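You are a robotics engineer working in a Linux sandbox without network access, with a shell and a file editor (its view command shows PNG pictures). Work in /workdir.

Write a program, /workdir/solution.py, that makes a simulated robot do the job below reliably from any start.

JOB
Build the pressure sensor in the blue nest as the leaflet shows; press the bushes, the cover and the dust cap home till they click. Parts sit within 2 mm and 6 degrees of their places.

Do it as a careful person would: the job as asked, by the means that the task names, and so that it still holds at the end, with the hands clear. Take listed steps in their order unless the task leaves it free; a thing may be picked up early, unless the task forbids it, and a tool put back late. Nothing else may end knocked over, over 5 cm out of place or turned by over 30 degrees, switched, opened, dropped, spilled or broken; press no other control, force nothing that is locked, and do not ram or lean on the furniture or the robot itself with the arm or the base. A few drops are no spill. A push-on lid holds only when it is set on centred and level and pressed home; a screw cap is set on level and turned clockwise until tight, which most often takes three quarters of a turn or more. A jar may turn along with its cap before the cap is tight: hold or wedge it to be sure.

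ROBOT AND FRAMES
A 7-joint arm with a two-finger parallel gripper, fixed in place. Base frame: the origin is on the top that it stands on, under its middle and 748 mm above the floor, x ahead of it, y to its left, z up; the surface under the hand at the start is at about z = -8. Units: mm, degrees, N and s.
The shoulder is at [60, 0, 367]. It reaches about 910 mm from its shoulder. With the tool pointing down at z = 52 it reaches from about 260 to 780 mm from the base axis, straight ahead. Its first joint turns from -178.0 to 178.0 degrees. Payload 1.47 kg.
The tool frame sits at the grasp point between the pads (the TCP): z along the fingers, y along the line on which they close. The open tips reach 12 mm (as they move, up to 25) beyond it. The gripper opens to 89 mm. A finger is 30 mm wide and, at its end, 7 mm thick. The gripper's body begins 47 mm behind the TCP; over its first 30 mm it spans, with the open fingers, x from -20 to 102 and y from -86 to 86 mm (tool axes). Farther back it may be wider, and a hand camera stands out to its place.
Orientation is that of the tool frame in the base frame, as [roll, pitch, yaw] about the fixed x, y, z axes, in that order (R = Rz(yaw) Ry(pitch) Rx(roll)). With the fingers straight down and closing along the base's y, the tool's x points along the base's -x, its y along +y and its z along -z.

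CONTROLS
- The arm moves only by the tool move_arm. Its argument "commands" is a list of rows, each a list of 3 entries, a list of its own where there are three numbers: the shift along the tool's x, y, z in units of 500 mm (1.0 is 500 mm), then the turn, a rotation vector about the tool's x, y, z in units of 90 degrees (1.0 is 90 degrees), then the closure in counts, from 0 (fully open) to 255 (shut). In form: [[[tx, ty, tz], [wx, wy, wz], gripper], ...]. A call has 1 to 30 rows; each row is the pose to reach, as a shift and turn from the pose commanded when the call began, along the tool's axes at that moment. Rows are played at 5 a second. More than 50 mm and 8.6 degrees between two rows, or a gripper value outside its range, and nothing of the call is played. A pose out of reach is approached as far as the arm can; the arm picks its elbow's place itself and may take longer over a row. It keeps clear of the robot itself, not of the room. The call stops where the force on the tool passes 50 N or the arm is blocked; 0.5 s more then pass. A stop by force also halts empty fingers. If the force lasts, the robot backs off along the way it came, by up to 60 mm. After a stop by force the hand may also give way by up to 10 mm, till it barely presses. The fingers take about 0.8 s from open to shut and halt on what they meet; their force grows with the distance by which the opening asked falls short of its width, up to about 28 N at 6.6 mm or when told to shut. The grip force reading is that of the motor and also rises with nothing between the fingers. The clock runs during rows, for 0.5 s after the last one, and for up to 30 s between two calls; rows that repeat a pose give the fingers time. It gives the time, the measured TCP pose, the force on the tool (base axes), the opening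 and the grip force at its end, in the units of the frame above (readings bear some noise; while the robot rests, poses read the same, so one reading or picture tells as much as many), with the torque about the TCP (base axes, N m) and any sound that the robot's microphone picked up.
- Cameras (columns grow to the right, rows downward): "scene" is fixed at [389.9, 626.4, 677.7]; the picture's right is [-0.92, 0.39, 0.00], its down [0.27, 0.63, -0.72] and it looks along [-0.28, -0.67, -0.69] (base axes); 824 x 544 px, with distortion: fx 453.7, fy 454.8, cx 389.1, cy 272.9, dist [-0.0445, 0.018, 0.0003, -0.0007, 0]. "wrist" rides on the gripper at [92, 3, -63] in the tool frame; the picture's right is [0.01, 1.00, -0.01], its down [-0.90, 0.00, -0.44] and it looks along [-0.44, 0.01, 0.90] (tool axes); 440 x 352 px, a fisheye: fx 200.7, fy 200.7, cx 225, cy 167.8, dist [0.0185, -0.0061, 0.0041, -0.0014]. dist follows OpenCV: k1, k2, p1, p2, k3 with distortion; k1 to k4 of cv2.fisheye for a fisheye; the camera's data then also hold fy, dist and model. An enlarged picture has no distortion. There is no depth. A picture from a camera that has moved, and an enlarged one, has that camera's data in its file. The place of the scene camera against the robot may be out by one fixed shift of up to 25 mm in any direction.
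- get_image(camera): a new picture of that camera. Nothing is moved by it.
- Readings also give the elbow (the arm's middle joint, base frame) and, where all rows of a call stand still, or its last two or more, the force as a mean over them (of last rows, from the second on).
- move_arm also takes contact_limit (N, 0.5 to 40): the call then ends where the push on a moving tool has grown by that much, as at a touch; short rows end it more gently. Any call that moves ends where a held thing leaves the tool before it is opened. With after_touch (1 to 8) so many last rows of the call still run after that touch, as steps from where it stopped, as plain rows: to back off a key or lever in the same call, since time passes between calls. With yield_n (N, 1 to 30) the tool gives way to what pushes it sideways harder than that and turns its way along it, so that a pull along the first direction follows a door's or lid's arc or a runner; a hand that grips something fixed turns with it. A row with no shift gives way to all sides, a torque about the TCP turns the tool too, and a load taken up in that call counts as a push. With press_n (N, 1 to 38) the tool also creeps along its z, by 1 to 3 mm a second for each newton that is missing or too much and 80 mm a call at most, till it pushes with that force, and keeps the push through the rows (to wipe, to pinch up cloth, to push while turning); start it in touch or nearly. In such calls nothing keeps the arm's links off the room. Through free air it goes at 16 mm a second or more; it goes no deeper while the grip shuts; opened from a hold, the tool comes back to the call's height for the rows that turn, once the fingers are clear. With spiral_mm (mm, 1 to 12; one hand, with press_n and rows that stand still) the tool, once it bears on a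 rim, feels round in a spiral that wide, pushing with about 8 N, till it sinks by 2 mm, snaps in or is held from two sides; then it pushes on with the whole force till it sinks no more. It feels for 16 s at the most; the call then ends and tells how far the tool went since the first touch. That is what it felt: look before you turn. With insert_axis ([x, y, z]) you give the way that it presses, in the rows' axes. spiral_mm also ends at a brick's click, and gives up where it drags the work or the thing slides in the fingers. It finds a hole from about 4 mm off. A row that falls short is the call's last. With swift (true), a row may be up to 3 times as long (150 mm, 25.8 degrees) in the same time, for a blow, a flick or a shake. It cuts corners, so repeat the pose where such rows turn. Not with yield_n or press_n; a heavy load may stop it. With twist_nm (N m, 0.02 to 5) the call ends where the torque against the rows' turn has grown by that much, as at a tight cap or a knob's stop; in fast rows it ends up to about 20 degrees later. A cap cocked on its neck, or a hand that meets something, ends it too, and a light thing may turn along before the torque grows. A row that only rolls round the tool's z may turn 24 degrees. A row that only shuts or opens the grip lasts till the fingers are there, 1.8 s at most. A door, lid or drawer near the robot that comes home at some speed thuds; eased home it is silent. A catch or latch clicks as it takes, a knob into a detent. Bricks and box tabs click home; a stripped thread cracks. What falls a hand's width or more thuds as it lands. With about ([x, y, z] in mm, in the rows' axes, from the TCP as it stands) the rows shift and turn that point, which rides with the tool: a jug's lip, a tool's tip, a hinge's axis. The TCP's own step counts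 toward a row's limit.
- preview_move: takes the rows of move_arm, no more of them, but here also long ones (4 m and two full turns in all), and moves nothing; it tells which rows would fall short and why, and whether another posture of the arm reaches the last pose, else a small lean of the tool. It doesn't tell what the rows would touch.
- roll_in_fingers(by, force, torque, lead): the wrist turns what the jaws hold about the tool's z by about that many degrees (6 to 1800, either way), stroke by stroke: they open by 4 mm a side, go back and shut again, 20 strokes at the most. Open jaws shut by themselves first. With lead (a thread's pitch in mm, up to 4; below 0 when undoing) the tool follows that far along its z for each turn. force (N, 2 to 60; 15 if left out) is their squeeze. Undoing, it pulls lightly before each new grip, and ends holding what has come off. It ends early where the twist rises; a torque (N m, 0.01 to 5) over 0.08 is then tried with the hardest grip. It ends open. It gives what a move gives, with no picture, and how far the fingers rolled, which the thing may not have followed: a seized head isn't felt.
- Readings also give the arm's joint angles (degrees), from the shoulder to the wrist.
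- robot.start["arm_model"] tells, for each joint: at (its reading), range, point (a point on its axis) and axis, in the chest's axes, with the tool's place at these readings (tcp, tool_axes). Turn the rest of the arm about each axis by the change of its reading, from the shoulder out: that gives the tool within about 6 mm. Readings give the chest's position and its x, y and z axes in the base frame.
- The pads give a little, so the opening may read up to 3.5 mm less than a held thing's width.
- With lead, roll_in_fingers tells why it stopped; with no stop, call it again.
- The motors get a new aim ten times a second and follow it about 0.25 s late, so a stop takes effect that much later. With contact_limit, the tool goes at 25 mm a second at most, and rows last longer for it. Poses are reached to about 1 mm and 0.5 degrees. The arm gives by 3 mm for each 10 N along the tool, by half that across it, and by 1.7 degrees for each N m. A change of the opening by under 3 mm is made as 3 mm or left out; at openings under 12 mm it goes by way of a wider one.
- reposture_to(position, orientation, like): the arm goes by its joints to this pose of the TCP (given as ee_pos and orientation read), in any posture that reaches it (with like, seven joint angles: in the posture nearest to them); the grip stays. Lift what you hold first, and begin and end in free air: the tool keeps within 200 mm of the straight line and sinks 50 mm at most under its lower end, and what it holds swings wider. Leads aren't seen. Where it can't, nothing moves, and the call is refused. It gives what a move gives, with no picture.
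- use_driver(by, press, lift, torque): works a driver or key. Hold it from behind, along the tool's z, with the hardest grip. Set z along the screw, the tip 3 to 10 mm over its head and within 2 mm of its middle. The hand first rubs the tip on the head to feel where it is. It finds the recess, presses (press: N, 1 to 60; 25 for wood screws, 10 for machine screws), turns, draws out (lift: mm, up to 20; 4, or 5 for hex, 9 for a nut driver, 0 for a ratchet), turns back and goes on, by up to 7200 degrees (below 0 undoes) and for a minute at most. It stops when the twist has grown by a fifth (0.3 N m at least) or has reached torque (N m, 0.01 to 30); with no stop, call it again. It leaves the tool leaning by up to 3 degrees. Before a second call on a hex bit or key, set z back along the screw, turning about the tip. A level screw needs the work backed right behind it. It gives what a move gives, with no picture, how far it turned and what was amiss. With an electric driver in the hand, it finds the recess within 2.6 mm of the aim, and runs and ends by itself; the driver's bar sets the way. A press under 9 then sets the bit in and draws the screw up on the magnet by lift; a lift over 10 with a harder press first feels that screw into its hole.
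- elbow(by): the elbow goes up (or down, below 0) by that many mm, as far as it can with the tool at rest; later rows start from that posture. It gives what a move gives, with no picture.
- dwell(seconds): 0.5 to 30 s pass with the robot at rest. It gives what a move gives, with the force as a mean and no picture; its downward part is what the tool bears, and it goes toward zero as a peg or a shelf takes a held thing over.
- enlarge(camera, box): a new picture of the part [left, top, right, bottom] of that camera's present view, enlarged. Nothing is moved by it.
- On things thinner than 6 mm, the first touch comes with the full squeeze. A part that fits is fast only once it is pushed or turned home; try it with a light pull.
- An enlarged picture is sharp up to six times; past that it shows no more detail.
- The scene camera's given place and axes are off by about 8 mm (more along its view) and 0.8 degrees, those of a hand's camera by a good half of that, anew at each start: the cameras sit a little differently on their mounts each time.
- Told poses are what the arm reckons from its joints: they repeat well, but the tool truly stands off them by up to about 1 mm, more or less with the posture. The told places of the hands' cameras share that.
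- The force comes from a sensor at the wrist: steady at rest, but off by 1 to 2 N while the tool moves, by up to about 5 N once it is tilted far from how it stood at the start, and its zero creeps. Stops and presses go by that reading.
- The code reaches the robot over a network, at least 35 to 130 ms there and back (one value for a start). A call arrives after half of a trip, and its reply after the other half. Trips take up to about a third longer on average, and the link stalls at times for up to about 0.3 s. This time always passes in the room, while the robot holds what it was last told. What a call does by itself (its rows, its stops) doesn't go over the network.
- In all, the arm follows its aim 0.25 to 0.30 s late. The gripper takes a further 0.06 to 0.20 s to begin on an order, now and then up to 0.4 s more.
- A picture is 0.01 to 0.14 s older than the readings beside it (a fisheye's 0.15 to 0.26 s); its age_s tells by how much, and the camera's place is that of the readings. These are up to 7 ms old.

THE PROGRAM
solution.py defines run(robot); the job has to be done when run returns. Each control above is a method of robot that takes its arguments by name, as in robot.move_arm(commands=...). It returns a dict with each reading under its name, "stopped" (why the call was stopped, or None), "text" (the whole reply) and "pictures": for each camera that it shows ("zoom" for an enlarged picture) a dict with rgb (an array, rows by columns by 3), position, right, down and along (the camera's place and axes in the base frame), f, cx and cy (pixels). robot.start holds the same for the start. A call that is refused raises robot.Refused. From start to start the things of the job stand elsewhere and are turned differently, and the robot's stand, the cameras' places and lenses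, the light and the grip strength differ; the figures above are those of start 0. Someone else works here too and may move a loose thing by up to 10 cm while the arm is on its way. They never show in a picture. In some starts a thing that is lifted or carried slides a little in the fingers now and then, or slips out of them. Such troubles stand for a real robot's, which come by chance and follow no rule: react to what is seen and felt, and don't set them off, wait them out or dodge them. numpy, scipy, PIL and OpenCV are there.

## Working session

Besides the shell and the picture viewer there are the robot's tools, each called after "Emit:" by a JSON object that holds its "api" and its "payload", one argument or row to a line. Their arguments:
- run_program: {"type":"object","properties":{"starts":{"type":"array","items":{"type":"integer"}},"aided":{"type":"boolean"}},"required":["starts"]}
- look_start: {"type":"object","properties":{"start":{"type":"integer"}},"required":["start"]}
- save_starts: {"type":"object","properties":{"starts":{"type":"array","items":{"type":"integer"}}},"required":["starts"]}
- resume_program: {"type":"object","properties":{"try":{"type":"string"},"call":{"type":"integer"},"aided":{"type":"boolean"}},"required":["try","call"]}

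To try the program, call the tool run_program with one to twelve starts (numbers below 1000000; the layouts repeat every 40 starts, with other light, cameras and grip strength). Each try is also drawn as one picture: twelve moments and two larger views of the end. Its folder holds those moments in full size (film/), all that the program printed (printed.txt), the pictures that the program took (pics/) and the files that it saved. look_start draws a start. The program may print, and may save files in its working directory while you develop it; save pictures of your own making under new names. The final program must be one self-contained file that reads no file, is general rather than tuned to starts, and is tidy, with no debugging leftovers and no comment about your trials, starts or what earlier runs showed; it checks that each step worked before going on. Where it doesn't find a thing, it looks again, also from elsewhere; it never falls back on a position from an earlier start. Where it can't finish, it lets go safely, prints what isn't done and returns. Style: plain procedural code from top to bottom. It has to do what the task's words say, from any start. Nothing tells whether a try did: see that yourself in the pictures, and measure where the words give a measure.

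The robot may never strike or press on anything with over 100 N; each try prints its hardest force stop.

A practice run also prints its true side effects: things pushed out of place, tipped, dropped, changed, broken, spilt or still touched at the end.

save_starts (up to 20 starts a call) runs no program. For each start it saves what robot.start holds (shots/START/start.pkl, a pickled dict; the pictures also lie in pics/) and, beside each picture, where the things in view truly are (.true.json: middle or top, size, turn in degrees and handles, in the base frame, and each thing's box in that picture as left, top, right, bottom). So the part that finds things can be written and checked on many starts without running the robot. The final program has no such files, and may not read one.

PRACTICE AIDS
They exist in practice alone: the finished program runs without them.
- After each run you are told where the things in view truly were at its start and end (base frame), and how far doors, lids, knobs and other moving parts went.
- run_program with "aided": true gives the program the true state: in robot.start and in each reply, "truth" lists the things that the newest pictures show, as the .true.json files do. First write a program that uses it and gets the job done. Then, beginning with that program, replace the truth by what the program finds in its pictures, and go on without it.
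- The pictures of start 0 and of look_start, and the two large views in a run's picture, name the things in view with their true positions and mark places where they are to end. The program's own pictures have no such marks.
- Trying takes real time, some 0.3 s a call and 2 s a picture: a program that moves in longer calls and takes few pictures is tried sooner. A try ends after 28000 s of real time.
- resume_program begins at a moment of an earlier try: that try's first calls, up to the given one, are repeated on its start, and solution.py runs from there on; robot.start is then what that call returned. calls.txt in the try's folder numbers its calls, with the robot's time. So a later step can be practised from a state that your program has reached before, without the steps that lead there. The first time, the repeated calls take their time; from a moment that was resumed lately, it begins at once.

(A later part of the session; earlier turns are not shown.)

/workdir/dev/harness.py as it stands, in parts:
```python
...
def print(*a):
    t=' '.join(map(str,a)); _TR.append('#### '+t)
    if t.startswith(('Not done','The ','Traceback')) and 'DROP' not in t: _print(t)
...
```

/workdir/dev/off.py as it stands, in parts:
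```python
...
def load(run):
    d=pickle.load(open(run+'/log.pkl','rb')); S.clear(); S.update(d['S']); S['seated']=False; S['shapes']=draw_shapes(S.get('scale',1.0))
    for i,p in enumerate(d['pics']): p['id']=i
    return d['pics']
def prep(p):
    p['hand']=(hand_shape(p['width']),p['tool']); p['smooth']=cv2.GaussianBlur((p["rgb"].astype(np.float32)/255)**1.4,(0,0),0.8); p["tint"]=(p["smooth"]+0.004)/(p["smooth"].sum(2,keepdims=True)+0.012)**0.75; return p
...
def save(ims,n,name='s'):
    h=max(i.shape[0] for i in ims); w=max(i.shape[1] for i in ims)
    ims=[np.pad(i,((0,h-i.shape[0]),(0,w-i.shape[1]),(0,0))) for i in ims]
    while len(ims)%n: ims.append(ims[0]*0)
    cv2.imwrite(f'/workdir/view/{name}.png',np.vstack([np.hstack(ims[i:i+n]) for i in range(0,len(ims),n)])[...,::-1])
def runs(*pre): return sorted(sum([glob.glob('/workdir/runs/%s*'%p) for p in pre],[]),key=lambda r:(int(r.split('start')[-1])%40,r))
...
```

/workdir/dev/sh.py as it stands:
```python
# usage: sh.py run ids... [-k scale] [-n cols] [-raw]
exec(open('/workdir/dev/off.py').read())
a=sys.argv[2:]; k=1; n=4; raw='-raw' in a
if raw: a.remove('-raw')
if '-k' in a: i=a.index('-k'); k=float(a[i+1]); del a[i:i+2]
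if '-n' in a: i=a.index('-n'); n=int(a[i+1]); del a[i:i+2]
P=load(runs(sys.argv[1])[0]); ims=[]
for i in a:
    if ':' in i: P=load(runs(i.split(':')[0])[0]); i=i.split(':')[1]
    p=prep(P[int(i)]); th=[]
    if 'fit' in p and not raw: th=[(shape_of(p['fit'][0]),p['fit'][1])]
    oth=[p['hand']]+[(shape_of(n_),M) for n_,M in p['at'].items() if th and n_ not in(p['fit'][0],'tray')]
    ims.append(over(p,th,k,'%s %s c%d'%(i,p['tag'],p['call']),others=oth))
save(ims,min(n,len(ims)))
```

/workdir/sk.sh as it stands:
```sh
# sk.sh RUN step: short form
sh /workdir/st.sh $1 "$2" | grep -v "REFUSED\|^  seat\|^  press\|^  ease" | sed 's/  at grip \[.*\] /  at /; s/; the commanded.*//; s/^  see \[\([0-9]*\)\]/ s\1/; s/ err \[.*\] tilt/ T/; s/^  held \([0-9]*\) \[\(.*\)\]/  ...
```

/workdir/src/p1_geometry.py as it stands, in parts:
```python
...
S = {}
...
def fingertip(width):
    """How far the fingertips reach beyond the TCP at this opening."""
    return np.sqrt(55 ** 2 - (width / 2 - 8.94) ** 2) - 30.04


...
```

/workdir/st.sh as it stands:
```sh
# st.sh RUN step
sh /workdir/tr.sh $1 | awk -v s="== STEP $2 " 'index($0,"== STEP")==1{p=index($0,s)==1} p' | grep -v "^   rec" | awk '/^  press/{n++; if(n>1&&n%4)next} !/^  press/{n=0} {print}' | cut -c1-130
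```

Emit:
{"api": "run_program", "payload": {
  "starts": [247,260,265,266,275,276,242,251,255,257,272,274],
  "aided": false
}}

```text
start 247: the program ran to its end; ended at 955 s after 577 calls; force stops 0; side effects: none; picture: runs/059_start247/film.png
truly, at the start (base frame, mm): open housing middle [267.0, 420.0, 12.0], turned -98.0 degrees; contact block middle [409.0, 395.0, 9.0], turned -98.0 degrees; circuit board middle [693.0, 141.0, 7.0], turned 33.0 degrees; gel ring middle [597.0, 245.0, 19.0], turned -5.0 degrees; cover gasket middle [679.0, 313.0, 17.0], turned 13.0 degrees; stem seal middle [647.0, 240.0, 17.0], turned 155.0 degrees; stem cover middle [190.0, 244.0, 23.0], turned -100.0 degrees; flanged bush middle [607.0, 385.0, 8.0], turned 120.0 degrees; flanged bush middle [665.0, 18.0, 8.0], turned 26.0 degrees; kitting board middle [599.0, 287.0, 9.0], turned -5.0 degrees; leaflet middle [407.0, 604.0, 132.0], turned 3.0 degrees
truly, at the end (base frame, mm): open housing middle [355.0, 253.0, 24.0], turned -2.0 degrees; cover gasket middle [355.0, 265.0, 30.0], turned -2.0 degrees; stem seal middle [356.0, 266.0, 57.0], turned -177.0 degrees; stem cover middle [355.0, 266.0, 55.0], turned 178.0 degrees; flanged bush middle [315.0, 267.0, 22.0], turned 90.0 degrees; flanged bush middle [396.0, 264.0, 22.0], turned 23.0 degrees; dust cap middle [355.0, 266.0, 74.0], turned 8.0 degrees; kitting board middle [599.0, 287.0, 9.0], turned -5.0 degrees; leaflet middle [407.0, 604.0, 132.0], turned 3.0 degrees
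The sensor is built.
real 1915 cpu 320

start 260: the program ran to its end; ended at 948 s after 618 calls; force stops 0; side effects: none; picture: runs/059_start260/film.png
truly, at the start (base frame, mm): open housing middle [166.0, 763.0, 10.0], turned -94.0 degrees; contact block middle [116.0, 303.0, 15.0], turned 15.0 degrees; circuit board middle [217.0, 340.0, 13.0], turned -79.0 degrees; gel ring middle [168.0, 201.0, 17.0], turned -67.0 degrees; cover gasket middle [267.0, 162.0, 15.0], turned 114.0 degrees; stem seal middle [188.0, 154.0, 15.0], turned -67.0 degrees; stem cover middle [336.0, 565.0, 21.0], turned -75.0 degrees; flanged bush middle [125.0, 622.0, 6.0], turned -50.0 degrees; flanged bush middle [444.0, 323.0, 6.0], turned 111.0 degrees; dust cap middle [60.0, 232.0, 6.0], turned -98.0 degrees; kitting board middle [207.0, 220.0, 7.0], turned -67.0 degrees
truly, at the end (base frame, mm): open housing middle [200.0, 509.0, 22.0], turned -86.0 degrees; cover gasket middle [213.0, 511.0, 28.0], turned 94.0 degrees; stem seal middle [214.0, 510.0, 56.0], turned -3.0 degrees; stem cover middle [213.0, 510.0, 54.0], turned -86.0 degrees; flanged bush middle [210.0, 551.0, 20.0], turned -50.0 degrees; flanged bush middle [216.0, 470.0, 20.0], turned 143.0 degrees; dust cap middle [213.0, 510.0, 72.0], turned -110.0 degrees; kitting board middle [207.0, 220.0, 7.0], turned -67.0 degrees; leaflet middle [536.0, 587.0, 130.0], turned -72.0 degrees
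The sensor is built.
real 1843 cpu 235

start 265: the program ran to its end; ended at 923 s after 543 calls; force stops 0; side effects: none; picture: runs/059_start265/film.png
truly, at the start (base frame, mm): open housing middle [155.0, 526.0, 11.0], turned -44.0 degrees; contact block middle [370.0, 114.0, 15.0], turned -94.0 degrees; circuit board middle [228.0, -106.0, 5.0], turned 90.0 degrees; gel ring middle [291.0, 108.0, 17.0], turned -80.0 degrees; cover gasket middle [372.0, 49.0, 15.0], turned 94.0 degrees; stem seal middle [299.0, 61.0, 15.0], turned 116.0 degrees; stem cover middle [426.0, 460.0, 21.0], turned -61.0 degrees; flanged bush middle [376.0, 346.0, 7.0], turned -165.0 degrees; flanged bush middle [197.0, 271.0, 7.0], turned 56.0 degrees; dust cap middle [144.0, 127.0, 6.0], turned 142.0 degrees
truly, at the end (base frame, mm): open housing middle [238.0, 379.0, 22.0], turned -87.0 degrees; cover gasket middle [250.0, 379.0, 27.0], turned 93.0 degrees; stem seal middle [250.0, 379.0, 53.0], turned 163.0 degrees; stem cover middle [250.0, 379.0, 52.0], turned -87.0 degrees; flanged bush middle [248.0, 418.0, 19.0], turned -117.0 degrees; flanged bush middle [252.0, 341.0, 19.0], turned 89.0 degrees; dust cap middle [250.0, 379.0, 69.0], turned 82.0 degrees; kitting board middle [331.0, 117.0, 7.0], turned -80.0 degrees; leaflet middle [604.0, 283.0, 131.0], turned -94.0 degrees
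The sensor is built.
real 1818 cpu 223

start 266: the program ran to its end; ended at 1088 s after 636 calls; force stops 0; side effects: none; picture: runs/059_start266/film.png
truly, at the start (base frame, mm): open housing middle [254.0, 582.0, 11.0], turned -9.0 degrees; contact block middle [438.0, 230.0, 8.0], turned 108.0 degrees; circuit board middle [384.0, 416.0, 6.0], turned 108.0 degrees; gel ring middle [213.0, 173.0, 18.0], turned -102.0 degrees; cover gasket middle [273.0, 82.0, 16.0], turned 103.0 degrees; stem seal middle [203.0, 122.0, 16.0], turned 83.0 degrees; stem cover middle [381.0, 615.0, 22.0], turned 155.0 degrees; flanged bush middle [144.0, 208.0, 7.0], turned 118.0 degrees; flanged bush middle [448.0, 126.0, 7.0], turned -166.0 degrees; dust cap middle [325.0, -52.0, 7.0], turned -117.0 degrees
truly, at the end (base frame, mm): open housing middle [261.0, 410.0, 24.0], turned -94.0 degrees; cover gasket middle [275.0, 408.0, 30.0], turned 86.0 degrees; stem seal middle [274.0, 409.0, 58.0], turned 109.0 degrees; stem cover middle [275.0, 409.0, 56.0], turned 86.0 degrees; flanged bush middle [272.0, 367.0, 21.0], turned 113.0 degrees; flanged bush middle [278.0, 451.0, 21.0], turned -100.0 degrees; dust cap middle [275.0, 409.0, 75.0], turned -46.0 degrees; kitting board middle [257.0, 166.0, 8.0], turned -101.0 degrees; leaflet middle [600.0, 447.0, 131.0], turned -96.0 degrees
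The sensor is built.
real 2106 cpu 321

start 275: the program ran to its end; ended at 1015 s after 589 calls; force stops 0; side effects: none; picture: runs/059_start275/film.png
truly, at the start (base frame, mm): open housing middle [35.0, 325.0, 10.0], turned -180.0 degrees; contact block middle [422.0, 491.0, 6.0], turned -14.0 degrees; circuit board middle [670.0, 528.0, 4.0], turned -23.0 degrees; gel ring middle [591.0, 279.0, 16.0], turned 25.0 degrees; cover gasket middle [635.0, 387.0, 14.0], turned -152.0 degrees; stem seal middle [638.0, 302.0, 14.0], turned -142.0 degrees; stem cover middle [164.0, 379.0, 21.0], turned -123.0 degrees; flanged bush middle [517.0, 141.0, 5.0], turned 109.0 degrees; flanged bush middle [376.0, 164.0, 5.0], turned -47.0 degrees; dust cap middle [328.0, 132.0, 5.0], turned -5.0 degrees; kitting board middle [570.0, 318.0, 6.0], turned 25.0 degrees
truly, at the end (base frame, mm): open housing middle [290.0, 267.0, 22.0], turned 7.0 degrees; cover gasket middle [289.0, 280.0, 28.0], turned -173.0 degrees; stem seal middle [289.0, 280.0, 56.0], turned -120.0 degrees; stem cover middle [289.0, 280.0, 54.0], turned -173.0 degrees; flanged bush middle [331.0, 285.0, 19.0], turned 101.0 degrees; flanged bush middle [247.0, 275.0, 19.0], turned -66.0 degrees; dust cap middle [289.0, 280.0, 73.0], turned 18.0 degrees; leaflet middle [143.0, 586.0, 129.0], turned 20.0 degrees; kitting board middle [570.0, 318.0, 6.0], turned 25.0 degrees
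The sensor is built.
real 1857 cpu 299

start 276: the program ran to its end; ended at 979 s after 602 calls; force stops 0; side effects: none; picture: runs/059_start276/film.png
truly, at the start (base frame, mm): open housing middle [306.0, 320.0, 9.0], turned 93.0 degrees; contact block middle [580.0, 343.0, 6.0], turned -52.0 degrees; circuit board middle [494.0, 60.0, 4.0], turned 80.0 degrees; gel ring middle [695.0, 150.0, 16.0], turned 5.0 degrees; cover gasket middle [768.0, 229.0, 14.0], turned -171.0 degrees; stem seal middle [748.0, 154.0, 14.0], turned -164.0 degrees; stem cover middle [105.0, 336.0, 20.0], turned -87.0 degrees; flanged bush middle [469.0, 301.0, 5.0], turned 154.0 degrees; flanged bush middle [289.0, 183.0, 5.0], turned 126.0 degrees; dust cap middle [853.0, 132.0, 4.0], turned 102.0 degrees; leaflet middle [407.0, 530.0, 129.0], turned -3.0 degrees
truly, at the end (base frame, mm): open housing middle [411.0, 225.0, 22.0], turned -7.0 degrees; cover gasket middle [412.0, 239.0, 28.0], turned -7.0 degrees; stem seal middle [413.0, 239.0, 56.0], turned -141.0 degrees; stem cover middle [412.0, 239.0, 54.0], turned 173.0 degrees; flanged bush middle [454.0, 234.0, 19.0], turned 95.0 degrees; flanged bush middle [371.0, 244.0, 19.0], turned 75.0 degrees; dust cap middle [412.0, 239.0, 73.0], turned 118.0 degrees; leaflet middle [407.0, 530.0, 129.0], turned -3.0 degrees; kitting board middle [690.0, 192.0, 6.0], turned 5.0 degrees
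The sensor is built.
real 1936 cpu 294

start 242: the program ran to its end; ended at 1091 s after 632 calls; force stops 0; side effects: none; picture: runs/059_start242/film.png
truly, at the start (base frame, mm): open housing middle [253.0, 123.0, 7.0], turned 142.0 degrees; contact block middle [376.0, 357.0, 3.0], turned -164.0 degrees; circuit board middle [755.0, 319.0, 1.0], turned 167.0 degrees; gel ring middle [565.0, 207.0, 14.0], turned 2.0 degrees; cover gasket middle [644.0, 280.0, 11.0], turned -161.0 degrees; stem seal middle [616.0, 209.0, 11.0], turned 8.0 degrees; stem cover middle [162.0, 357.0, 18.0], turned 10.0 degrees; flanged bush middle [349.0, 76.0, 3.0], turned -177.0 degrees; flanged bush middle [634.0, 102.0, 3.0], turned 147.0 degrees; dust cap middle [386.0, 165.0, 2.0], turned 31.0 degrees; kitting board middle [561.0, 251.0, 3.0], turned 2.0 degrees; leaflet middle [385.0, 574.0, 127.0], turned 0.0 degrees
truly, at the end (base frame, mm): open housing middle [290.0, 250.0, 19.0], turned -1.0 degrees; cover gasket middle [290.0, 263.0, 25.0], turned 179.0 degrees; stem seal middle [290.0, 263.0, 53.0], turned 36.0 degrees; stem cover middle [290.0, 263.0, 51.0], turned -1.0 degrees; flanged bush middle [249.0, 264.0, 16.0], turned 153.0 degrees; flanged bush middle [331.0, 262.0, 16.0], turned 128.0 degrees; dust cap middle [290.0, 263.0, 70.0], turned 89.0 degrees; kitting board middle [561.0, 250.0, 3.0], turned 2.0 degrees; leaflet middle [385.0, 574.0, 127.0], turned 0.0 degrees
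The sensor is built.
real 2016 cpu 325

start 251: the program ran to its end; ended at 967 s after 620 calls; force stops 0; side effects: none; picture: runs/059_start251/film.png
truly, at the start (base frame, mm): open housing middle [659.0, 149.0, 10.0], turned 147.0 degrees; contact block middle [322.0, 136.0, 7.0], turned -119.0 degrees; circuit board middle [326.0, 48.0, 5.0], turned -22.0 degrees; gel ring middle [316.0, -69.0, 17.0], turned -147.0 degrees; cover gasket middle [291.0, -178.0, 15.0], turned 32.0 degrees; stem seal middle [272.0, -98.0, 15.0], turned -157.0 degrees; stem cover middle [715.0, 418.0, 21.0], turned -134.0 degrees; flanged bush middle [399.0, -76.0, 15.0], turned 164.0 degrees; flanged bush middle [576.0, 26.0, 6.0], turned -83.0 degrees; dust cap middle [477.0, -9.0, 6.0], turned -117.0 degrees; kitting board middle [342.0, -105.0, 7.0], turned -147.0 degrees
truly, at the end (base frame, mm): open housing middle [460.0, 152.0, 23.0], turned -137.0 degrees; cover gasket middle [469.0, 143.0, 29.0], turned 43.0 degrees; stem seal middle [469.0, 142.0, 57.0], turned -114.0 degrees; stem cover middle [469.0, 143.0, 55.0], turned -137.0 degrees; flanged bush middle [439.0, 114.0, 20.0], turned -138.0 degrees; flanged bush middle [500.0, 171.0, 20.0], turned -40.0 degrees; dust cap middle [469.0, 143.0, 74.0], turned -105.0 degrees; kitting board middle [343.0, -107.0, 7.0], turned -146.0 degrees; leaflet middle [794.0, 0.0, 130.0], turned -145.0 degrees
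The sensor is built.
real 1839 cpu 240

start 255: the program ran to its end; ended at 881 s after 508 calls; force stops 0; side effects: none; picture: runs/059_start255/film.png
truly, at the start (base frame, mm): open housing middle [330.0, -149.0, 3.0], turned -84.0 degrees; contact block middle [126.0, -256.0, 0.0], turned -109.0 degrees; circuit board middle [433.0, -294.0, -2.0], turned 94.0 degrees; gel ring middle [218.0, -622.0, 9.0], turned -61.0 degrees; cover gasket middle [314.0, -651.0, 7.0], turned 125.0 degrees; stem seal middle [241.0, -663.0, 7.0], turned 116.0 degrees; stem cover middle [217.0, 42.0, 13.0], turned 8.0 degrees; flanged bush middle [163.0, -285.0, -1.0], turned 93.0 degrees; flanged bush middle [158.0, -412.0, -1.0], turned 152.0 degrees; dust cap middle [197.0, -515.0, 6.0], turned 160.0 degrees; leaflet middle [600.0, -294.0, 124.0], turned -95.0 degrees
truly, at the end (base frame, mm): open housing middle [264.0, -303.0, 14.0], turned -85.0 degrees; cover gasket middle [277.0, -302.0, 20.0], turned 95.0 degrees; stem seal middle [276.0, -301.0, 45.0], turned 137.0 degrees; stem cover middle [276.0, -302.0, 43.0], turned -85.0 degrees; flanged bush middle [273.0, -264.0, 12.0], turned 70.0 degrees; flanged bush middle [280.0, -339.0, 12.0], turned 148.0 degrees; dust cap middle [276.0, -302.0, 60.0], turned -178.0 degrees; leaflet middle [600.0, -294.0, 124.0], turned -95.0 degrees; kitting board middle [254.0, -601.0, 0.0], turned -60.0 degrees
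The sensor is built.
real 1803 cpu 254

start 257: the program ran to its end; ended at 1362 s after 849 calls; force stops 0; side effects: none; picture: runs/059_start257/film.png
truly, at the start (base frame, mm): open housing middle [300.0, 301.0, 4.0], turned -143.0 degrees; contact block middle [836.0, 118.0, 0.0], turned 32.0 degrees; circuit board middle [618.0, 320.0, -2.0], turned 33.0 degrees; gel ring middle [634.0, 73.0, 10.0], turned -8.0 degrees; cover gasket middle [720.0, 129.0, 8.0], turned 171.0 degrees; stem seal middle [682.0, 67.0, 8.0], turned -174.0 degrees; stem cover middle [151.0, 255.0, 14.0], turned -128.0 degrees; flanged bush middle [744.0, 227.0, 0.0], turned -18.0 degrees; flanged bush middle [463.0, 331.0, 0.0], turned 71.0 degrees; dust cap middle [572.0, 252.0, -1.0], turned 39.0 degrees; kitting board middle [637.0, 114.0, 0.0], turned -8.0 degrees
truly, at the end (base frame, mm): open housing middle [439.0, 215.0, 15.0], turned -6.0 degrees; cover gasket middle [440.0, 227.0, 20.0], turned 174.0 degrees; stem seal middle [440.0, 227.0, 46.0], turned -158.0 degrees; stem cover middle [440.0, 227.0, 45.0], turned -6.0 degrees; flanged bush middle [478.0, 223.0, 12.0], turned -35.0 degrees; flanged bush middle [402.0, 231.0, 12.0], turned 22.0 degrees; dust cap middle [440.0, 227.0, 62.0], turned 32.0 degrees; kitting board middle [639.0, 117.0, 0.0], turned -6.0 degrees; leaflet middle [501.0, 548.0, 124.0], turned -12.0 degrees
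The cover looks home and bore the full push, but no click was heard.
The sensor is built.
real 2799 cpu 318

start 272: the program ran to its end; ended at 861 s after 523 calls; force stops 0; side effects: none; picture: runs/059_start272/film.png
truly, at the start (base frame, mm): open housing middle [182.0, 199.0, 3.0], turned -140.0 degrees; contact block middle [569.0, 274.0, 0.0], turned 173.0 degrees; circuit board middle [609.0, 15.0, -2.0], turned -52.0 degrees; gel ring middle [712.0, 217.0, 10.0], turned -170.0 degrees; cover gasket middle [794.0, 291.0, 8.0], turned -168.0 degrees; stem seal middle [761.0, 216.0, 8.0], turned -1.0 degrees; stem cover middle [3.0, 345.0, 14.0], turned -149.0 degrees; flanged bush middle [600.0, 151.0, -1.0], turned -162.0 degrees; flanged bush middle [487.0, 103.0, -1.0], turned -178.0 degrees; dust cap middle [718.0, 250.0, 7.0], turned -109.0 degrees; leaflet middle [311.0, 531.0, 123.0], turned 9.0 degrees
truly, at the end (base frame, mm): open housing middle [403.0, 224.0, 15.0], turned -2.0 degrees; cover gasket middle [403.0, 237.0, 21.0], turned -2.0 degrees; stem seal middle [403.0, 237.0, 48.0], turned 26.0 degrees; stem cover middle [403.0, 237.0, 46.0], turned 178.0 degrees; flanged bush middle [364.0, 238.0, 12.0], turned -177.0 degrees; flanged bush middle [443.0, 235.0, 12.0], turned 164.0 degrees; dust cap middle [403.0, 237.0, 64.0], turned -127.0 degrees; leaflet middle [311.0, 531.0, 123.0], turned 9.0 degrees; kitting board middle [711.0, 256.0, 0.0], turned -2.0 degrees
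The sensor is built.
real 1657 cpu 223

start 274: the program ran to its end; ended at 879 s after 527 calls; force stops 0; side effects: none; picture: runs/059_start274/film.png
truly, at the start (base frame, mm): open housing middle [245.0, -154.0, 11.0], turned -123.0 degrees; contact block middle [310.0, -255.0, 8.0], turned 3.0 degrees; circuit board middle [-2.0, -459.0, 6.0], turned -84.0 degrees; gel ring middle [90.0, -568.0, 17.0], turned -99.0 degrees; cover gasket middle [146.0, -650.0, 16.0], turned 95.0 degrees; stem seal middle [83.0, -616.0, 16.0], turned -91.0 degrees; stem cover middle [206.0, -13.0, 21.0], turned 129.0 degrees; flanged bush middle [296.0, -363.0, 7.0], turned 120.0 degrees; flanged bush middle [263.0, -568.0, 7.0], turned 28.0 degrees; dust cap middle [230.0, -748.0, 7.0], turned -45.0 degrees; leaflet middle [481.0, -469.0, 132.0], turned -106.0 degrees
truly, at the end (base frame, mm): open housing middle [177.0, -309.0, 23.0], turned -96.0 degrees; cover gasket middle [189.0, -310.0, 28.0], turned 84.0 degrees; stem seal middle [190.0, -310.0, 55.0], turned -67.0 degrees; stem cover middle [190.0, -310.0, 53.0], turned 84.0 degrees; flanged bush middle [194.0, -271.0, 20.0], turned 85.0 degrees; flanged bush middle [185.0, -349.0, 20.0], turned 12.0 degrees; dust cap middle [190.0, -310.0, 70.0], turned -36.0 degrees; leaflet middle [481.0, -469.0, 132.0], turned -106.0 degrees; kitting board middle [132.0, -572.0, 8.0], turned -99.0 degrees
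The sensor is built.
real 1798 cpu 247
```

```bash
cd /workdir && python3 dev/sum.py 059
```

```text
059_start242 L2 OK survey refused5 | bush 2:spiral1 | block:spiral1 | board:spiral1 | ring:at grip2,LOST1 | gasket:at grip2,LOST1,ease2 
059_start247 L7 OK gasket:at grip2,LOST1 | cap:at grip2 
059_start251 L11 OK survey refused3 | gasket:ease2 
059_start255 L15 OK bush 1:spiral1 | block:spiral1 
059_start257 L17 OK cover:at grip3,down3,spiral1,ease6,NOCLICK,end[0.4 1.2 1.6],F45 | seal:at grip2,down7,F41,like0.49 
059_start260 L20 OK block:down5 | board:at grip2,LOST1 | ring:at grip2,LOST1 | cover:at grip2,LOST1 
059_start265 L25 OK cover:spiral1 | cap:at grip2 
059_start266 L26 OK bush 1:at grip2 | bush 2:at grip4,LOST2 | board:spiral1 
059_start272 L32 OK touch ['2.06'] | board:spiral1,end[ 0.4 -1.1  1.9] 
059_start274 L34 OK cap:spiral1,REFUSED2 
059_start275 L35 OK housing:at grip2 | board:at grip2 | gasket:at grip3,LOST2 
059_start276 L36 OK gasket:at grip4,LOST2 | cap:at grip2 
```

```bash
cd /workdir && for s in block board ring gasket cover seal; do sh sk.sh 059_start257 $s | cut -c1-520; done; sh sk.sh 059_start260 block | cut -c1-1200
```

```text
== STEP block call 175; s48 0.97 lean 0.0 
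M [406.9 -24. 37.9] t 289.1; s49 0.97 lean 0.0 ; at -0.01 slant 20; grip 9.6 9.6; h50 [ 0.12 -0.64 0.1 -0.28 0.15 1.2 ] 0.68; h51 [-0.04 -0.75 0.12 -0.19 -0. -0.14] 0.75; down (0, 0) [ 1.17 -0.22 -2.98] [-0.1 0.2 -0.3] [0.7, 0.7, 2.8]; s53 0.94 lean 0.6 
M [0.7 0.7 0.7] t 334.8;
== STEP board call 204; s55 0.91 lean 0.0 
M [195.9 -31.2 38.3] t 341.7; s56 0.92 lean 0.0 ; at 0.61 slant 0; grip 11.6 11.6; h57 [ 0.16 -0.66 -0.03 -0.2 -0.23 -0.21] 0.84; h58 [ 0.18 -0.03 -0.12 0.12 0.05 0.15] 0.84; down (0, 0) [-0.03 -0.36 0.5 ] [-0.1 0.1 -0.1] [0.0, 0.1, 0.2]; s60 0.83 lean 0.5 
M [ 0.3 -0.7 0.6] t 382.9;
== STEP ring call 233; s62 1.0 lean 0.0 
M [250. -17.9 0. ] t 390.2; s63 1.0 lean 0.0 ; at -0.51 slant 0; grip 18.3 18.0; h64 [-0.12 -0.98 -0.12 -0.24 0.1 -0.18] 0.82; h65 [ 0.17 0.21 -0.2 -0.06 -0. -0.74] 0.81; down (0, 0) [-0.14 0.1 -2.25] [ 0.1 0.1 -0.1] [0.1, 0.8, 0.7]; s67 0.87 lean 0.5 
M [ 0.6 -0.2 0.5] t 433.0;
== STEP gasket call 262; s69 0.99 lean 0.0 
M [296.1 -12.7 3.4] t 440.3; s70 0.98 lean 0.0 ; at 0.99 slant 0; grip 3.5 3.6; h71 [ 0.19 -0.83 0.07 -0.18 0.41 0.96] 0.84; h72 [ 0.51 -0.79 -0.41 -0.75 0.59 -0.5 ] 0.87; down (0, 0) [-0.34 0.22 -9.87] [-0. -0.2 0.1] [0.0, 0.1, 0.4]; s74 0.96 lean 10.4 
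M [ 0.7 4.8 10.4] t 478.4; square 48.5 64.4 0.1 [-0.4, 0.3, 0.3]; square 48.5 60.4 0.0 [-0.3, 0.1, 0.3]; square 48.5 56.4 0.0 [-0.4, 0.3, 0.3]; square 48.5 52.0 0.0 [-0.4, 0.7, 0.7]; square 48.5 48.4 0.8 [-1.1, 0.4, 1.5]; square 48.5 56.4 0.0 [-0.8, -0.1, 0.3]; square 62.0 78.4 0.1 [-0.2, 0.1, 0.6]; square 62.0 74.4 0.0 [-0.2, 0.1, 0.6]; square 62.0 70.4 0.0 [-0.3, 0.1, 0.3]; square 62.0 66.4 0.0 [-0.3, 0.0, 0.4]; square 62.0 62.4 0.1 [-0.3, 0.3, 0.6]; square 62.0 70.4 0.0 [-0.2, 0.2, 0.5]; s78 0.95 lean 10.5 
M [ 0.4 4.3 10.5] t 544.2; ! 341 [439.1, 224.5, 46.0] stopped in row 6: the held thing left the tool; s81 0.95 lean 0.0 
M [0.2 0.3 0.3] t 604.9;
== STEP cover call 348; s83 0.82 lean 0.0 
M [292.7 -30.8 57.8] t 613.7; s84 0.78 lean 0.0 ; at 0.33 slant 0; grip 14.5 14.4; h85 [ 0.34 -0.66 0.2 -0.2 0.23 -0.17] 0.71; h86 [ 0.07 -0.06 0.14 0. 0.14 0.06] 0.71; down (0, 0) [ 0.27 -0.2 -1.81] [-0. -0.1 -0.1] [0.0, 0.0, 0.8]; s88 0.79 lean 1.5 
M [0.2 1.7 1.5] t 650.9; s90 0.8 lean 1.5 
M [0.3 1.7 1.5] t 697.2; s92 0.8 lean 1.6 
M [0.3 1.8 1.6] t 741.8; s94 0.8 lean 1.5 ; at -0.76 slant 2; grip 14.5 14.4; h95 [ 0.13 -0.76 0. -0.15 0.02 -0.11] 0.72; h96 [-0.19 -0.08 0.01 0.02 0.05 -0.05] 0.75; down (0, 0) [ 0.55 -0.36 -1.54] [-0. -0.1 -0.1] [-0.1, 0.1, 0.9]; s98 0.77 lean 1.5 
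M [0.3 1.5 1.5] t 777.7; s100 0.79 lean 1.5 
M [0.3 1.5 1.5] t 825.0; s102 0.81 lean 1.7 
M [0.1 1.7 1.7] t 872.8; s104 0.79 lean 2.1 ; at 0.19 slant 2; grip 14.5 14.4; h105 [ 0.16 -0.86 0.2 0.15 -0.1 0.04] 0.71; h106 [-0.11 -0.05 0.15 -0.09 0.13 0.05] 0.74; down (0, 0) [ 0.24 -0.23 -3.59] [-0.1 -0.1 0.2] [-0.1, 0.4, 0.5]; spiral [ 0.44 -0.12 -1.49] [ 0.1 -0.4 0.9] [0.0, -1.9, 8.4]; s108 0.79 lean 2.1 
M [0.4 1.6 2.1] t 931.9; s110 0.8 lean 1.8 
M [0.3 1.4 1.8] t 981.0; s112 0.79 lean 1.6 
M [0.4 1.2 1.6] t 1028.0;The cover looks home and bore the full push, but no click was heard.;
== STEP seal call 633; s114 0.99 lean 0.0 
M [289. -38.5 0. ] t 1033.5; s115 1.0 lean 0.0 ; at 0.25 slant 0; grip 23.2 22.8; h116 [ 0.02 -0.74 0.18 0.59 0.06 0.04] 0.92; h117 [-0.07 0.1 -0.07 0.18 -0.23 -0.02] 0.89; down (0, 0) [ 0.26 0.36 -22.12] [ 0.1 -0.1 -0.1] [-0.1, 0.4, 1.2]; h119 [ 0.16 -0.14 0.12 0.11 0.25 0.13] 0.89; down (0, 0) [ 0.17 0.12 -21.86] [ 0.2 0.2 -0.1] [0.3, 0.1, 1.3]; h121 [-0.04 0.05 -0.05 0.01 -0.15 -0.02] 0.94; down (1, 0) [ 0.39 0.22 -21.76] [-0.2 -0.2 0.2] [-0.2, 0.0, 1.3]; h123 [-0.14 0.03 -0.08 -0.03 -0.1 0.02] 0.89; down (-1, 0
M [107.7 -53. 0. ] t 1120.1; s133 1.0 lean 0.0 ; at 1.32 slant 0; grip 23.2 16.8; h134 [ 0.08 -0.97 -0.2 0.33 -0.77 1.39] 0.58; h135 [ 0.02 -0.22 -0.05 0.38 0.45 1.84] 0.66; down (0, 0) [ 0.16 0.23 -23.38] [0. 0. 0.1] [0.1, 0.0, 1.0]; s137 0.99 lean 18.3 
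M [ 1.4 20.8 18.3] t 1161.2; ! 789 [440.6, 228.9, 73.5] None snap; s140 0.99 lean 0.0 
M [0.4 0. 0.5] t 1254.1;
== STEP block call 188; s49 0.93 lean 0.0 
M [220.6 -17.4 79.4] t 293.2; s50 0.95 lean 0.0 ; at 0.43 slant 0; grip 24.5 24.5; h51 [ 0.48 0.64 -0.31 -0.07 0.28 0.19] 0.8; h52 [ 0.14 -0.13 -0.18 0.01 -0.1 -0.03] 0.82; down (0, 0) [-0.24 -0.33 -6.54] [0.1 0.1 0.1] [-0.2, -0.1, 0.1]; h54 [ 0.04 0.01 -0.01 0.02 0. -0. ] 0.82; down (0, 0) [ 0.13 0.24 -6.78] [ 0.2 0.1 -0. ] [0.1, -0.6, 0.4]; h56 [-0.09 0.03 0.02 0.02 -0.08 -0.02] 0.81; down (1, 0) [-0.11 -0.66 -6.79] [ 0.2 -0. 0. ] [-0.4, -0.3, -0.1]; h58 [ 0.07 -0.02 -0.04 0.02 0.08 -0.02] 0.82; down (-1, 0) [-0.2 0.79 -7.41] [0.2 0.1 0.2] [-0.3, -0.3, 0.7]; h60 [ 0. -0.01 -0.02 -0.08 -0. 0.02] 0.82; down (0, 1) [ 0.01 -0.11 -2.61] [-0.1 -0.1 -0.2] [-0.1, -0.2, 0.3]; s62 0.95 lean 0.3 
M [0.6 0.8 0.3] t 361.6;
```

```bash
cd /workdir && awk '/STEP cover/{p=1} /STEP cap/{p=0} p&&/####   press|####   ease|misfit|snap/' runs/059_start257/trace.txt | grep "^####" | awk '/press/{gsub(/[\[\],]/," "); printf "%s@%s ",$3,$8; next} {print ""; print substr($0,1,90)}' | grep -v "^$" | cut -c1-330; echo; for r in 247 260 265 266 275 276 242 251 255 272 274; do awk '/STEP cover/{p=1} /STEP seal/{p=0} p&&/####   press/' runs/059_start$r/trace.txt | awk '{gsub(/[\[\],]/," "); printf "%s@%s ",$3,$8} END{print ""}'; done;  python3 dev/sh.py 059_start257 53 67 81 88 97 112 -n 6
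```

```text
#### cover misfit [292.7 -30.8  57.8] t 613.7
#### cover misfit [0.2 1.7 1.5] t 650.9
2.34@3.1 2.34@4.5 2.24@6.2 2.14@8.3 2.14@10.3 2.04@12.5 2.04@14.2 2.04@15.8 2.04@17.9 1.94@19.7 1.94@21.4 1.94@21.5 1.94@23.6 1.94@25.4 1.84@27.5 1.84@30.9 1.84@31.2 1.84@33.4 1.54@35.7 1.44@36.8 1.44@39.1 1.44@41.5 1.44@43.0 
####   ease 3.14 [-0.6  0.1] [-0.5, 0.5, 0.4] 0.0
#### cover misfit [0.3 1.7 1.5] t 697.2
2.34@3.2 2.34@4.9 2.24@6.5 2.14@8.2 2.04@10.3 2.04@12.0 2.04@11.9 1.74@16.1 1.74@15.8 1.74@17.8 1.64@19.3 1.64@21.4 1.64@24.0 1.64@25.3 1.54@27.1 1.54@29.6 1.54@31.2 1.54@33.4 1.54@35.2 1.54@36.9 1.54@38.9 1.44@41.5 1.44@42.7 
####   ease 2.84 [-1.1  0.3] [-0.2, 0.3, 0.1] 0.0
#### cover misfit [0.3 1.8 1.6] t 741.8
#### cover misfit [0.3 1.5 1.5] t 777.7
2.04@3.0 2.04@5.1 1.94@6.7 1.94@8.5 2.04@10.6 2.04@12.4 2.04@14.1 1.94@16.1 1.94@18.4 1.94@19.9 1.94@21.8 1.84@23.9 1.84@26.2 1.84@27.8 1.84@29.8 1.84@29.8 1.84@31.7 1.74@36.0 1.74@37.4 1.74@37.6 1.74@39.3 1.64@41.6 1.64@43.8 
####   ease 3.24 [0.3 0.8] [0.0, 0.3, 0.8] 0.0
#### cover misfit [0.3 1.5 1.5] t 825.0
2.34@2.7 2.34@4.9 2.24@6.6 2.24@8.5 2.14@10.4 2.14@12.0 1.94@13.9 1.84@16.0 1.74@17.9 1.74@19.2 1.74@19.5 1.74@21.8 1.64@23.5 1.64@25.5 1.64@27.6 1.54@29.4 1.54@31.2 1.54@33.5 1.54@34.5 1.54@36.8 1.44@39.2 1.44@40.8 1.34@42.3 1.34@44.8 
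####   ease 3.04 [0.6 1.3] [0.2, 0.0, 0.4] 0.0
#### cover misfit [0.1 1.7 1.7] t 872.8
#### cover misfit [0.4 1.6 2.1] t 931.9
2.24@3.3 2.14@4.9 2.14@6.6 2.04@8.3 2.04@10.2 1.94@12.2 2.04@14.2 2.04@15.9 1.94@17.3 1.94@19.7 1.94@21.5 1.84@23.1 1.84@23.2 1.84@25.4 1.84@27.1 1.84@29.3 1.74@32.9 1.74@32.7 1.74@35.0 1.74@37.1 1.74@38.5 1.64@40.6 1.64@42.4 1.64@44.8 
####   ease 3.14 [1.1 0.3] [0.0, 0.4, 0.7] 0.0
#### cover misfit [0.3 1.4 1.8] t 981.0
2.24@2.8 2.14@5.0 2.04@6.4 2.04@8.7 2.04@10.7 1.84@12.2 1.84@15.7 1.74@15.6 1.74@15.8 1.64@19.9 1.64@22.1 1.64@21.5 1.64@23.5 1.64@25.2 1.64@27.3 1.54@29.2 1.54@31.4 1.54@33.1 1.54@34.7 1.54@37.1 1.44@39.1 1.44@40.7 1.34@42.7 
####   ease 2.84 [-1.2  0.9] [0.7, 0.5, 0.4] 0.0
#### cover misfit [0.4 1.2 1.6] t 1028.0
#### seal misfit [289.  -38.5   0. ] t 1033.5
#### seal misfit [107.7 -53.    0. ] t 1120.1
#### seal misfit [ 1.4 20.8 18.3] t 1161.2
4.24@3.2 3.84@4.5 3.74@4.9 3.34@6.7 3.14@8.4 2.64@10.4 2.54@9.9 2.34@12.1 2.04@14.1 1.84@15.0 1.84@18.3 1.84@18.6 1.84@20.2 1.84@21.3 1.94@25.9 1.94@27.6 1.94@28.9 1.84@31.3 1.84@33.5 1.84@35.3 1.84@36.7 1.84@39.3 1.74@41.0 
####   ease 2.94 [ 0.4 -0.9] [0.1, 0.2, 0.5] 0.0
19.87@2.8 19.87@3.3 18.87@4.1 18.57@5.7 18.47@6.7 18.07@8.8 17.07@9.2 16.47@9.3 15.77@9.0 15.37@9.4 13.57@8.9 13.17@10.2 11.57@9.0 9.87@9.0 8.97@9.1 8.37@8.9 7.37@9.0 5.87@9.2 5.07@9.0 3.37@8.9 2.97@9.5 2.47@9.5 1.17@9.9 1.07@10.3 
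####    ! 789 [440.6, 228.9, 73.5] None snap
0.27@11.1 0.17@12.8 0.07@15.0 
####   ease 0.97 [0.1 0.5] [0.0, 0.6, 0.4] 16.0
#### seal misfit [0.4 0.  0.5] t 1254.1

1.53@2.3 1.53@4.4 1.43@6.6 1.43@8.8 1.33@10.5 1.33@12.9 0.33@12.8 
1.3@2.3 1.3@4.1 1.3@6.1 1.3@7.8 1.2@9.3 1.2@10.8 1.2@12.2 1.2@13.9 1.2@14.9 1.2@16.8 1.2@19.1 1.1@20.0 1.1@20.2 0.3@22.9 
1.24@2.4 1.14@3.8 1.14@6.5 1.14@8.3 1.04@10.2 1.04@12.7 1.04@13.7 0.94@15.9 0.94@17.7 0.94@19.8 -0.06@19.9 
1.84@2.5 1.84@3.9 1.74@5.7 1.74@7.9 1.64@9.5 1.64@10.9 1.64@13.1 1.54@14.7 1.54@17.1 1.54@17.8 1.54@17.8 1.44@20.1 0.94@21.4 0.04@23.2 
1.51@2.5 1.41@4.8 1.41@7.1 1.31@9.2 1.31@11.3 1.21@13.2 1.21@15.3 1.11@17.4 0.11@17.7 
1.44@2.6 1.34@3.9 1.34@6.4 1.34@7.7 1.24@10.0 1.24@12.2 1.14@14.1 1.14@16.1 0.04@16.4 
1.21@1.8 1.21@4.7 1.11@6.7 1.11@8.7 1.01@11.0 -0.09@11.1 
1.4@2.3 1.3@4.2 1.2@6.7 1.2@7.9 1.1@9.9 1.1@12.6 1.1@13.9 1.0@15.8 1.0@17.7 0.9@19.7 0.0@19.9 
1.27@3.2 1.17@5.0 1.17@7.7 1.07@9.3 1.07@11.7 0.97@13.9 0.37@13.5 
1.11@5.1 1.11@6.6 1.11@8.9 1.01@10.7 1.01@12.5 1.01@14.9 0.91@16.7 0.91@18.3 0.81@20.6 0.81@20.5 0.11@23.3 
1.48@2.8 1.38@5.1 1.38@7.9 1.38@9.7 1.28@12.0 1.28@14.0 1.28@16.9 1.18@18.5 1.18@21.4 1.08@23.4 0.18@23.5 
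```

View /workdir/view/s.png

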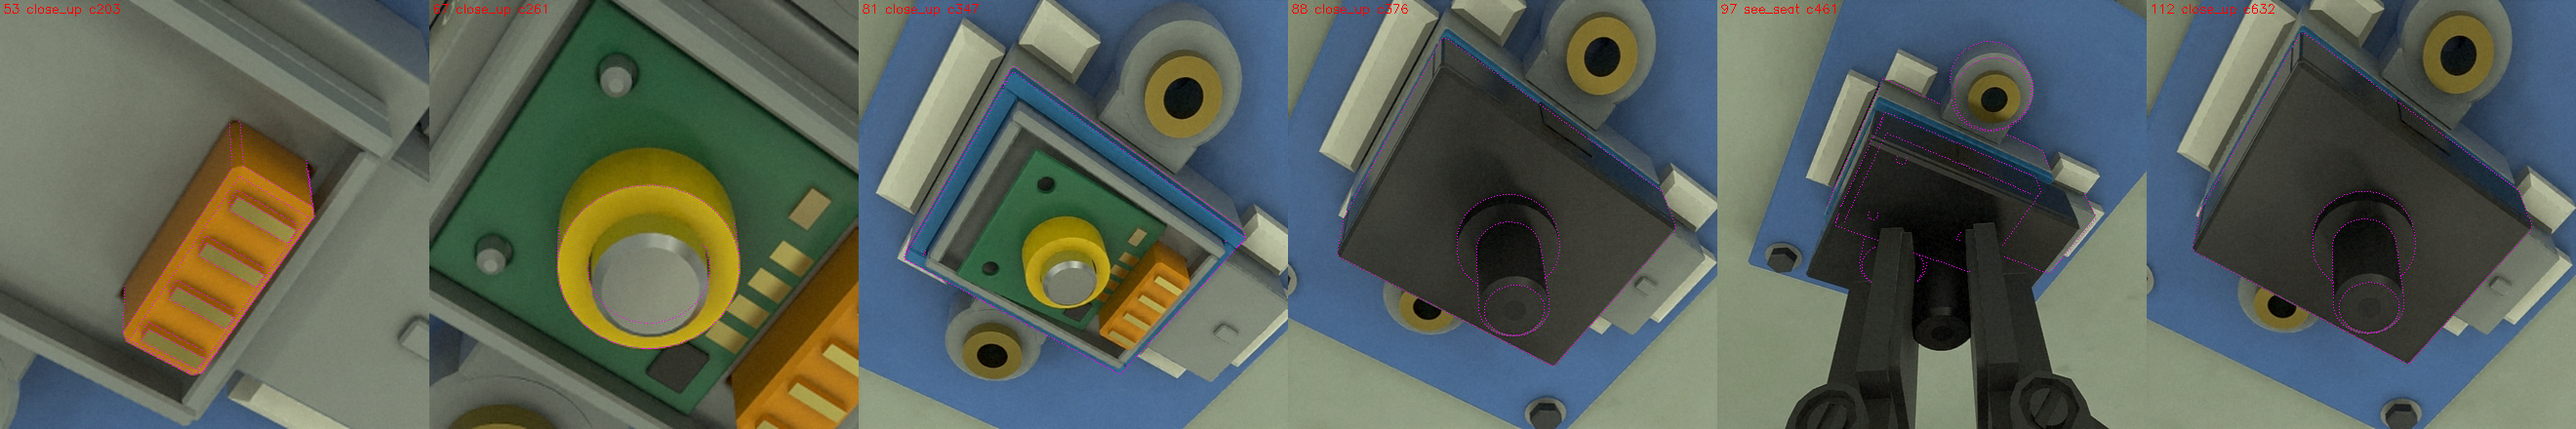

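```bash
cd /workdir && python3 dev/sh.py 059_start257 73 74 78 80 81 -n 5; awk '$1>=316 && $1<=344' runs/059_start257/trace.txt | grep -v "^####"| sed 's/ j\[[^]]*\]//; s/ mov//' | cut -c1-125
```

```text
316 543.4 rep [429.5, 225.1, 133.1] [179.9, 14.9, 30.7] F[-0.1, 0.3, 0.0] w70.4 g0.2   
317 544.2 [429.6, 225.1, 132.9] [179.8, 14.9, 30.6] F[0.2, 0.1, 0.0] w70.4 g0.1   
320 569.9 [429.5, 225.1, 132.9] [179.8, 14.9, 30.6] F[0.1, 0.4, -0.3] w44.4 g0.1   
321 571.8 rep [440.9, 226.5, 74.4] [-179.9, -0.2, 83.6] F[-0.5, 0.3, 0.3] w44.4 g0.0   
322 573.6 [441.0, 226.5, 57.6] [-179.9, -0.2, 83.5] F[0.0, 0.4, -0.1] w44.4 g0.1 {'contact_limit': 4}  
324 576.1 [438.9, 225.7, 56.6] [-179.9, -0.2, 83.0] F[0.4, 0.7, 0.3] w44.4 g0.1   
325 577.8 [439.4, 226.0, 53.6] [-179.9, -0.2, 83.0] F[-0.1, 1.4, 0.6] w44.4 g0.1 {'contact_limit': 3} stopped in row 6: the f
326 579.1 [438.8, 225.7, 53.3] [180.0, -0.3, 83.1] F[0.4, 1.9, 2.1] w44.4 g0.8   
327 580.3 [438.6, 225.6, 52.9] [179.8, -0.3, 83.0] F[0.8, 0.9, 4.1] w44.8 g1.0   
328 581.5 [438.7, 225.5, 52.7] [179.8, -0.4, 83.1] F[0.9, 2.3, 4.2] w44.8 g1.3   
329 582.8 [438.8, 225.3, 52.1] [179.8, -0.4, 83.1] F[0.9, 2.0, 4.9] w44.8 g0.8   
330 584.0 [438.9, 225.6, 51.0] [179.8, -0.3, 83.0] F[0.6, 0.8, 5.3] w44.8 g1.0   
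331 585.2 [438.8, 225.3, 49.8] [179.8, -0.2, 83.0] F[0.4, 0.4, 5.5] w44.8 g0.5   
332 586.5 [439.2, 225.2, 49.2] [179.8, -0.2, 83.0] F[-0.1, 0.4, 6.5] w44.8 g0.9   
333 587.7 [439.1, 225.2, 49.0] [179.8, -0.3, 83.0] F[0.7, -0.3, 9.3] w44.8 g1.3   
334 588.9 [439.1, 225.2, 48.9] [179.8, -0.4, 83.0] F[0.6, 0.8, 9.0] w44.8 g1.4   
335 590.7 [438.9, 225.3, 48.4] [179.8, -0.3, 83.0] F[-0.3, 0.5, 10.9] w44.8 g2.0   
336 591.9 [439.0, 225.4, 47.5] [179.8, -0.3, 82.9] F[-0.4, 0.5, 11.2] w44.8 g1.9   
337 593.1 [438.7, 225.5, 46.6] [179.8, -0.3, 82.9] F[-0.3, 0.4, 11.5] w44.8 g1.9   
338 594.4 [438.9, 225.5, 45.4] [179.8, -0.3, 82.9] F[-0.1, 0.4, 11.3] w44.8 g2.1   
339 595.6 [439.1, 225.4, 44.9] [179.7, -0.3, 82.9] F[-0.2, 0.1, 12.2] w44.8 g2.4   
340 596.9 [439.1, 225.1, 45.2] [179.7, -0.3, 82.9] F[-0.6, -0.6, 15.3] w45.2 g3.3   
341 598.4 [439.1, 224.5, 46.0] [179.7, -0.4, 83.1] F[0.8, 0.7, 1.7] w43.6 g0.1  stopped in row 6: the held thing left the too
342 599.7 [439.0, 224.5, 46.0] [179.7, -0.3, 83.0] F[-0.3, 0.3, 0.3] w48.4 g0.1   
343 601.2 [439.0, 224.5, 57.7] [179.7, -0.3, 83.0] F[-0.3, 0.4, -0.1] w48.4 g0.1   
344 602.2 [438.9, 225.9, 77.2] [-180.0, 0.0, 83.0] F[-0.1, 0.6, 0.0] w48.4 g0.1   
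```

View /workdir/view/s.png

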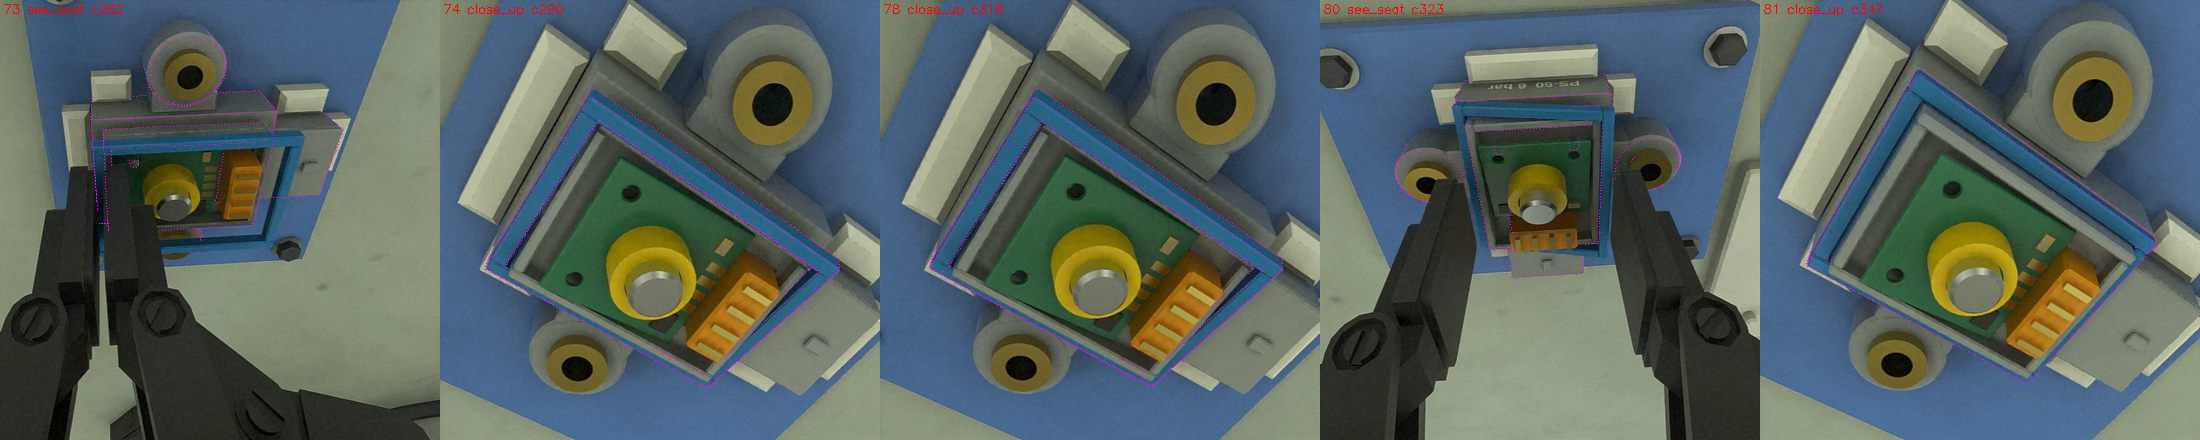

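```bash
cd /workdir && awk '$1>=274 && $1<=290' runs/059_start257/trace.txt | grep -v "^####"| sed 's/ j\[[^]]*\]//; s/ mov//' | cut -c1-135; python3 - <<'E'
exec(open('/workdir/dev/off.py').read())
P=load(runs('059_start257')[0]); ims=[]
for i in (67,71,72,73,74):
    p=prep(P[i]); ims.append(cv2.resize(p['rgb'],None,fx=1.3,fy=1.3,interpolation=cv2.INTER_CUBIC))
save(ims[1:],4)
p=P[73]; H=p['at']['housing']; print(S['scale'],H[:3,3],inv(H)@p['tool'],fingertip(3.6))
E
```

```text
274 457.8 [725.5, 158.4, 30.7] [180.0, -0.2, -9.7] F[0.1, -0.8, 1.7] w3.6 g25.3   
275 459.2 [725.3, 158.8, 41.1] [-179.9, -0.2, -9.7] F[0.1, 0.3, 0.2] w3.6 g25.4   
276 461.0 [724.8, 158.4, 82.2] [-179.9, -0.2, -9.7] F[-0.1, -0.2, 0.5] w3.6 g25.8   
277 463.1 rep [445.3, 256.4, 80.6] [179.8, 0.0, -6.3] F[-0.1, 0.3, 0.4] w3.6 g25.0   
279 465.3 [445.5, 255.7, 80.4] [180.0, 0.0, -5.5] F[0.4, 0.0, 0.6] w3.6 g25.2   
280 467.1 [445.0, 255.7, 56.4] [180.0, 0.0, -5.5] F[0.2, 0.1, 0.4] w3.6 g25.1 {'contact_limit': 4}  
283 470.6 [443.3, 254.8, 53.8] [-179.1, 1.0, -6.4] F[0.1, 0.1, 0.6] w3.6 g25.1 {'contact_limit': 4}  
284 471.9 [443.2, 254.6, 52.7] [-179.1, 1.0, -6.4] F[0.0, 0.1, 0.4] w3.6 g25.2 {'contact_limit': 3}  
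285 473.1 [443.4, 255.7, 53.3] [-179.0, 0.9, -6.4] F[0.3, 2.8, 2.4] w12.8 g0.0   
286 474.5 [443.2, 254.8, 62.2] [-179.1, 1.0, -6.4] F[0.5, 0.2, 0.5] w12.8 g0.0   
287 476.0 [443.1, 255.0, 104.7] [-179.1, 0.9, -6.4] F[-0.5, 0.1, 0.8] w12.8 g0.0   
288 477.6 rep [429.2, 225.0, 133.1] [-179.9, 14.8, 30.8] F[0.2, -0.1, 0.1] w12.8 g0.0   
289 478.4 [429.2, 225.2, 132.9] [-179.9, 14.8, 30.7] F[0.2, 0.1, 0.3] w12.8 g0.0   
0.9646196295643392 [442.09 227.76   2.97] [[ 1.    0.02 -0.   -0.2 ]
 [ 0.02 -1.    0.   28.09]
 [-0.   -0.   -1.   53.43]
 [ 0.    0.    0.    1.  ]] 24.49457985535416
```

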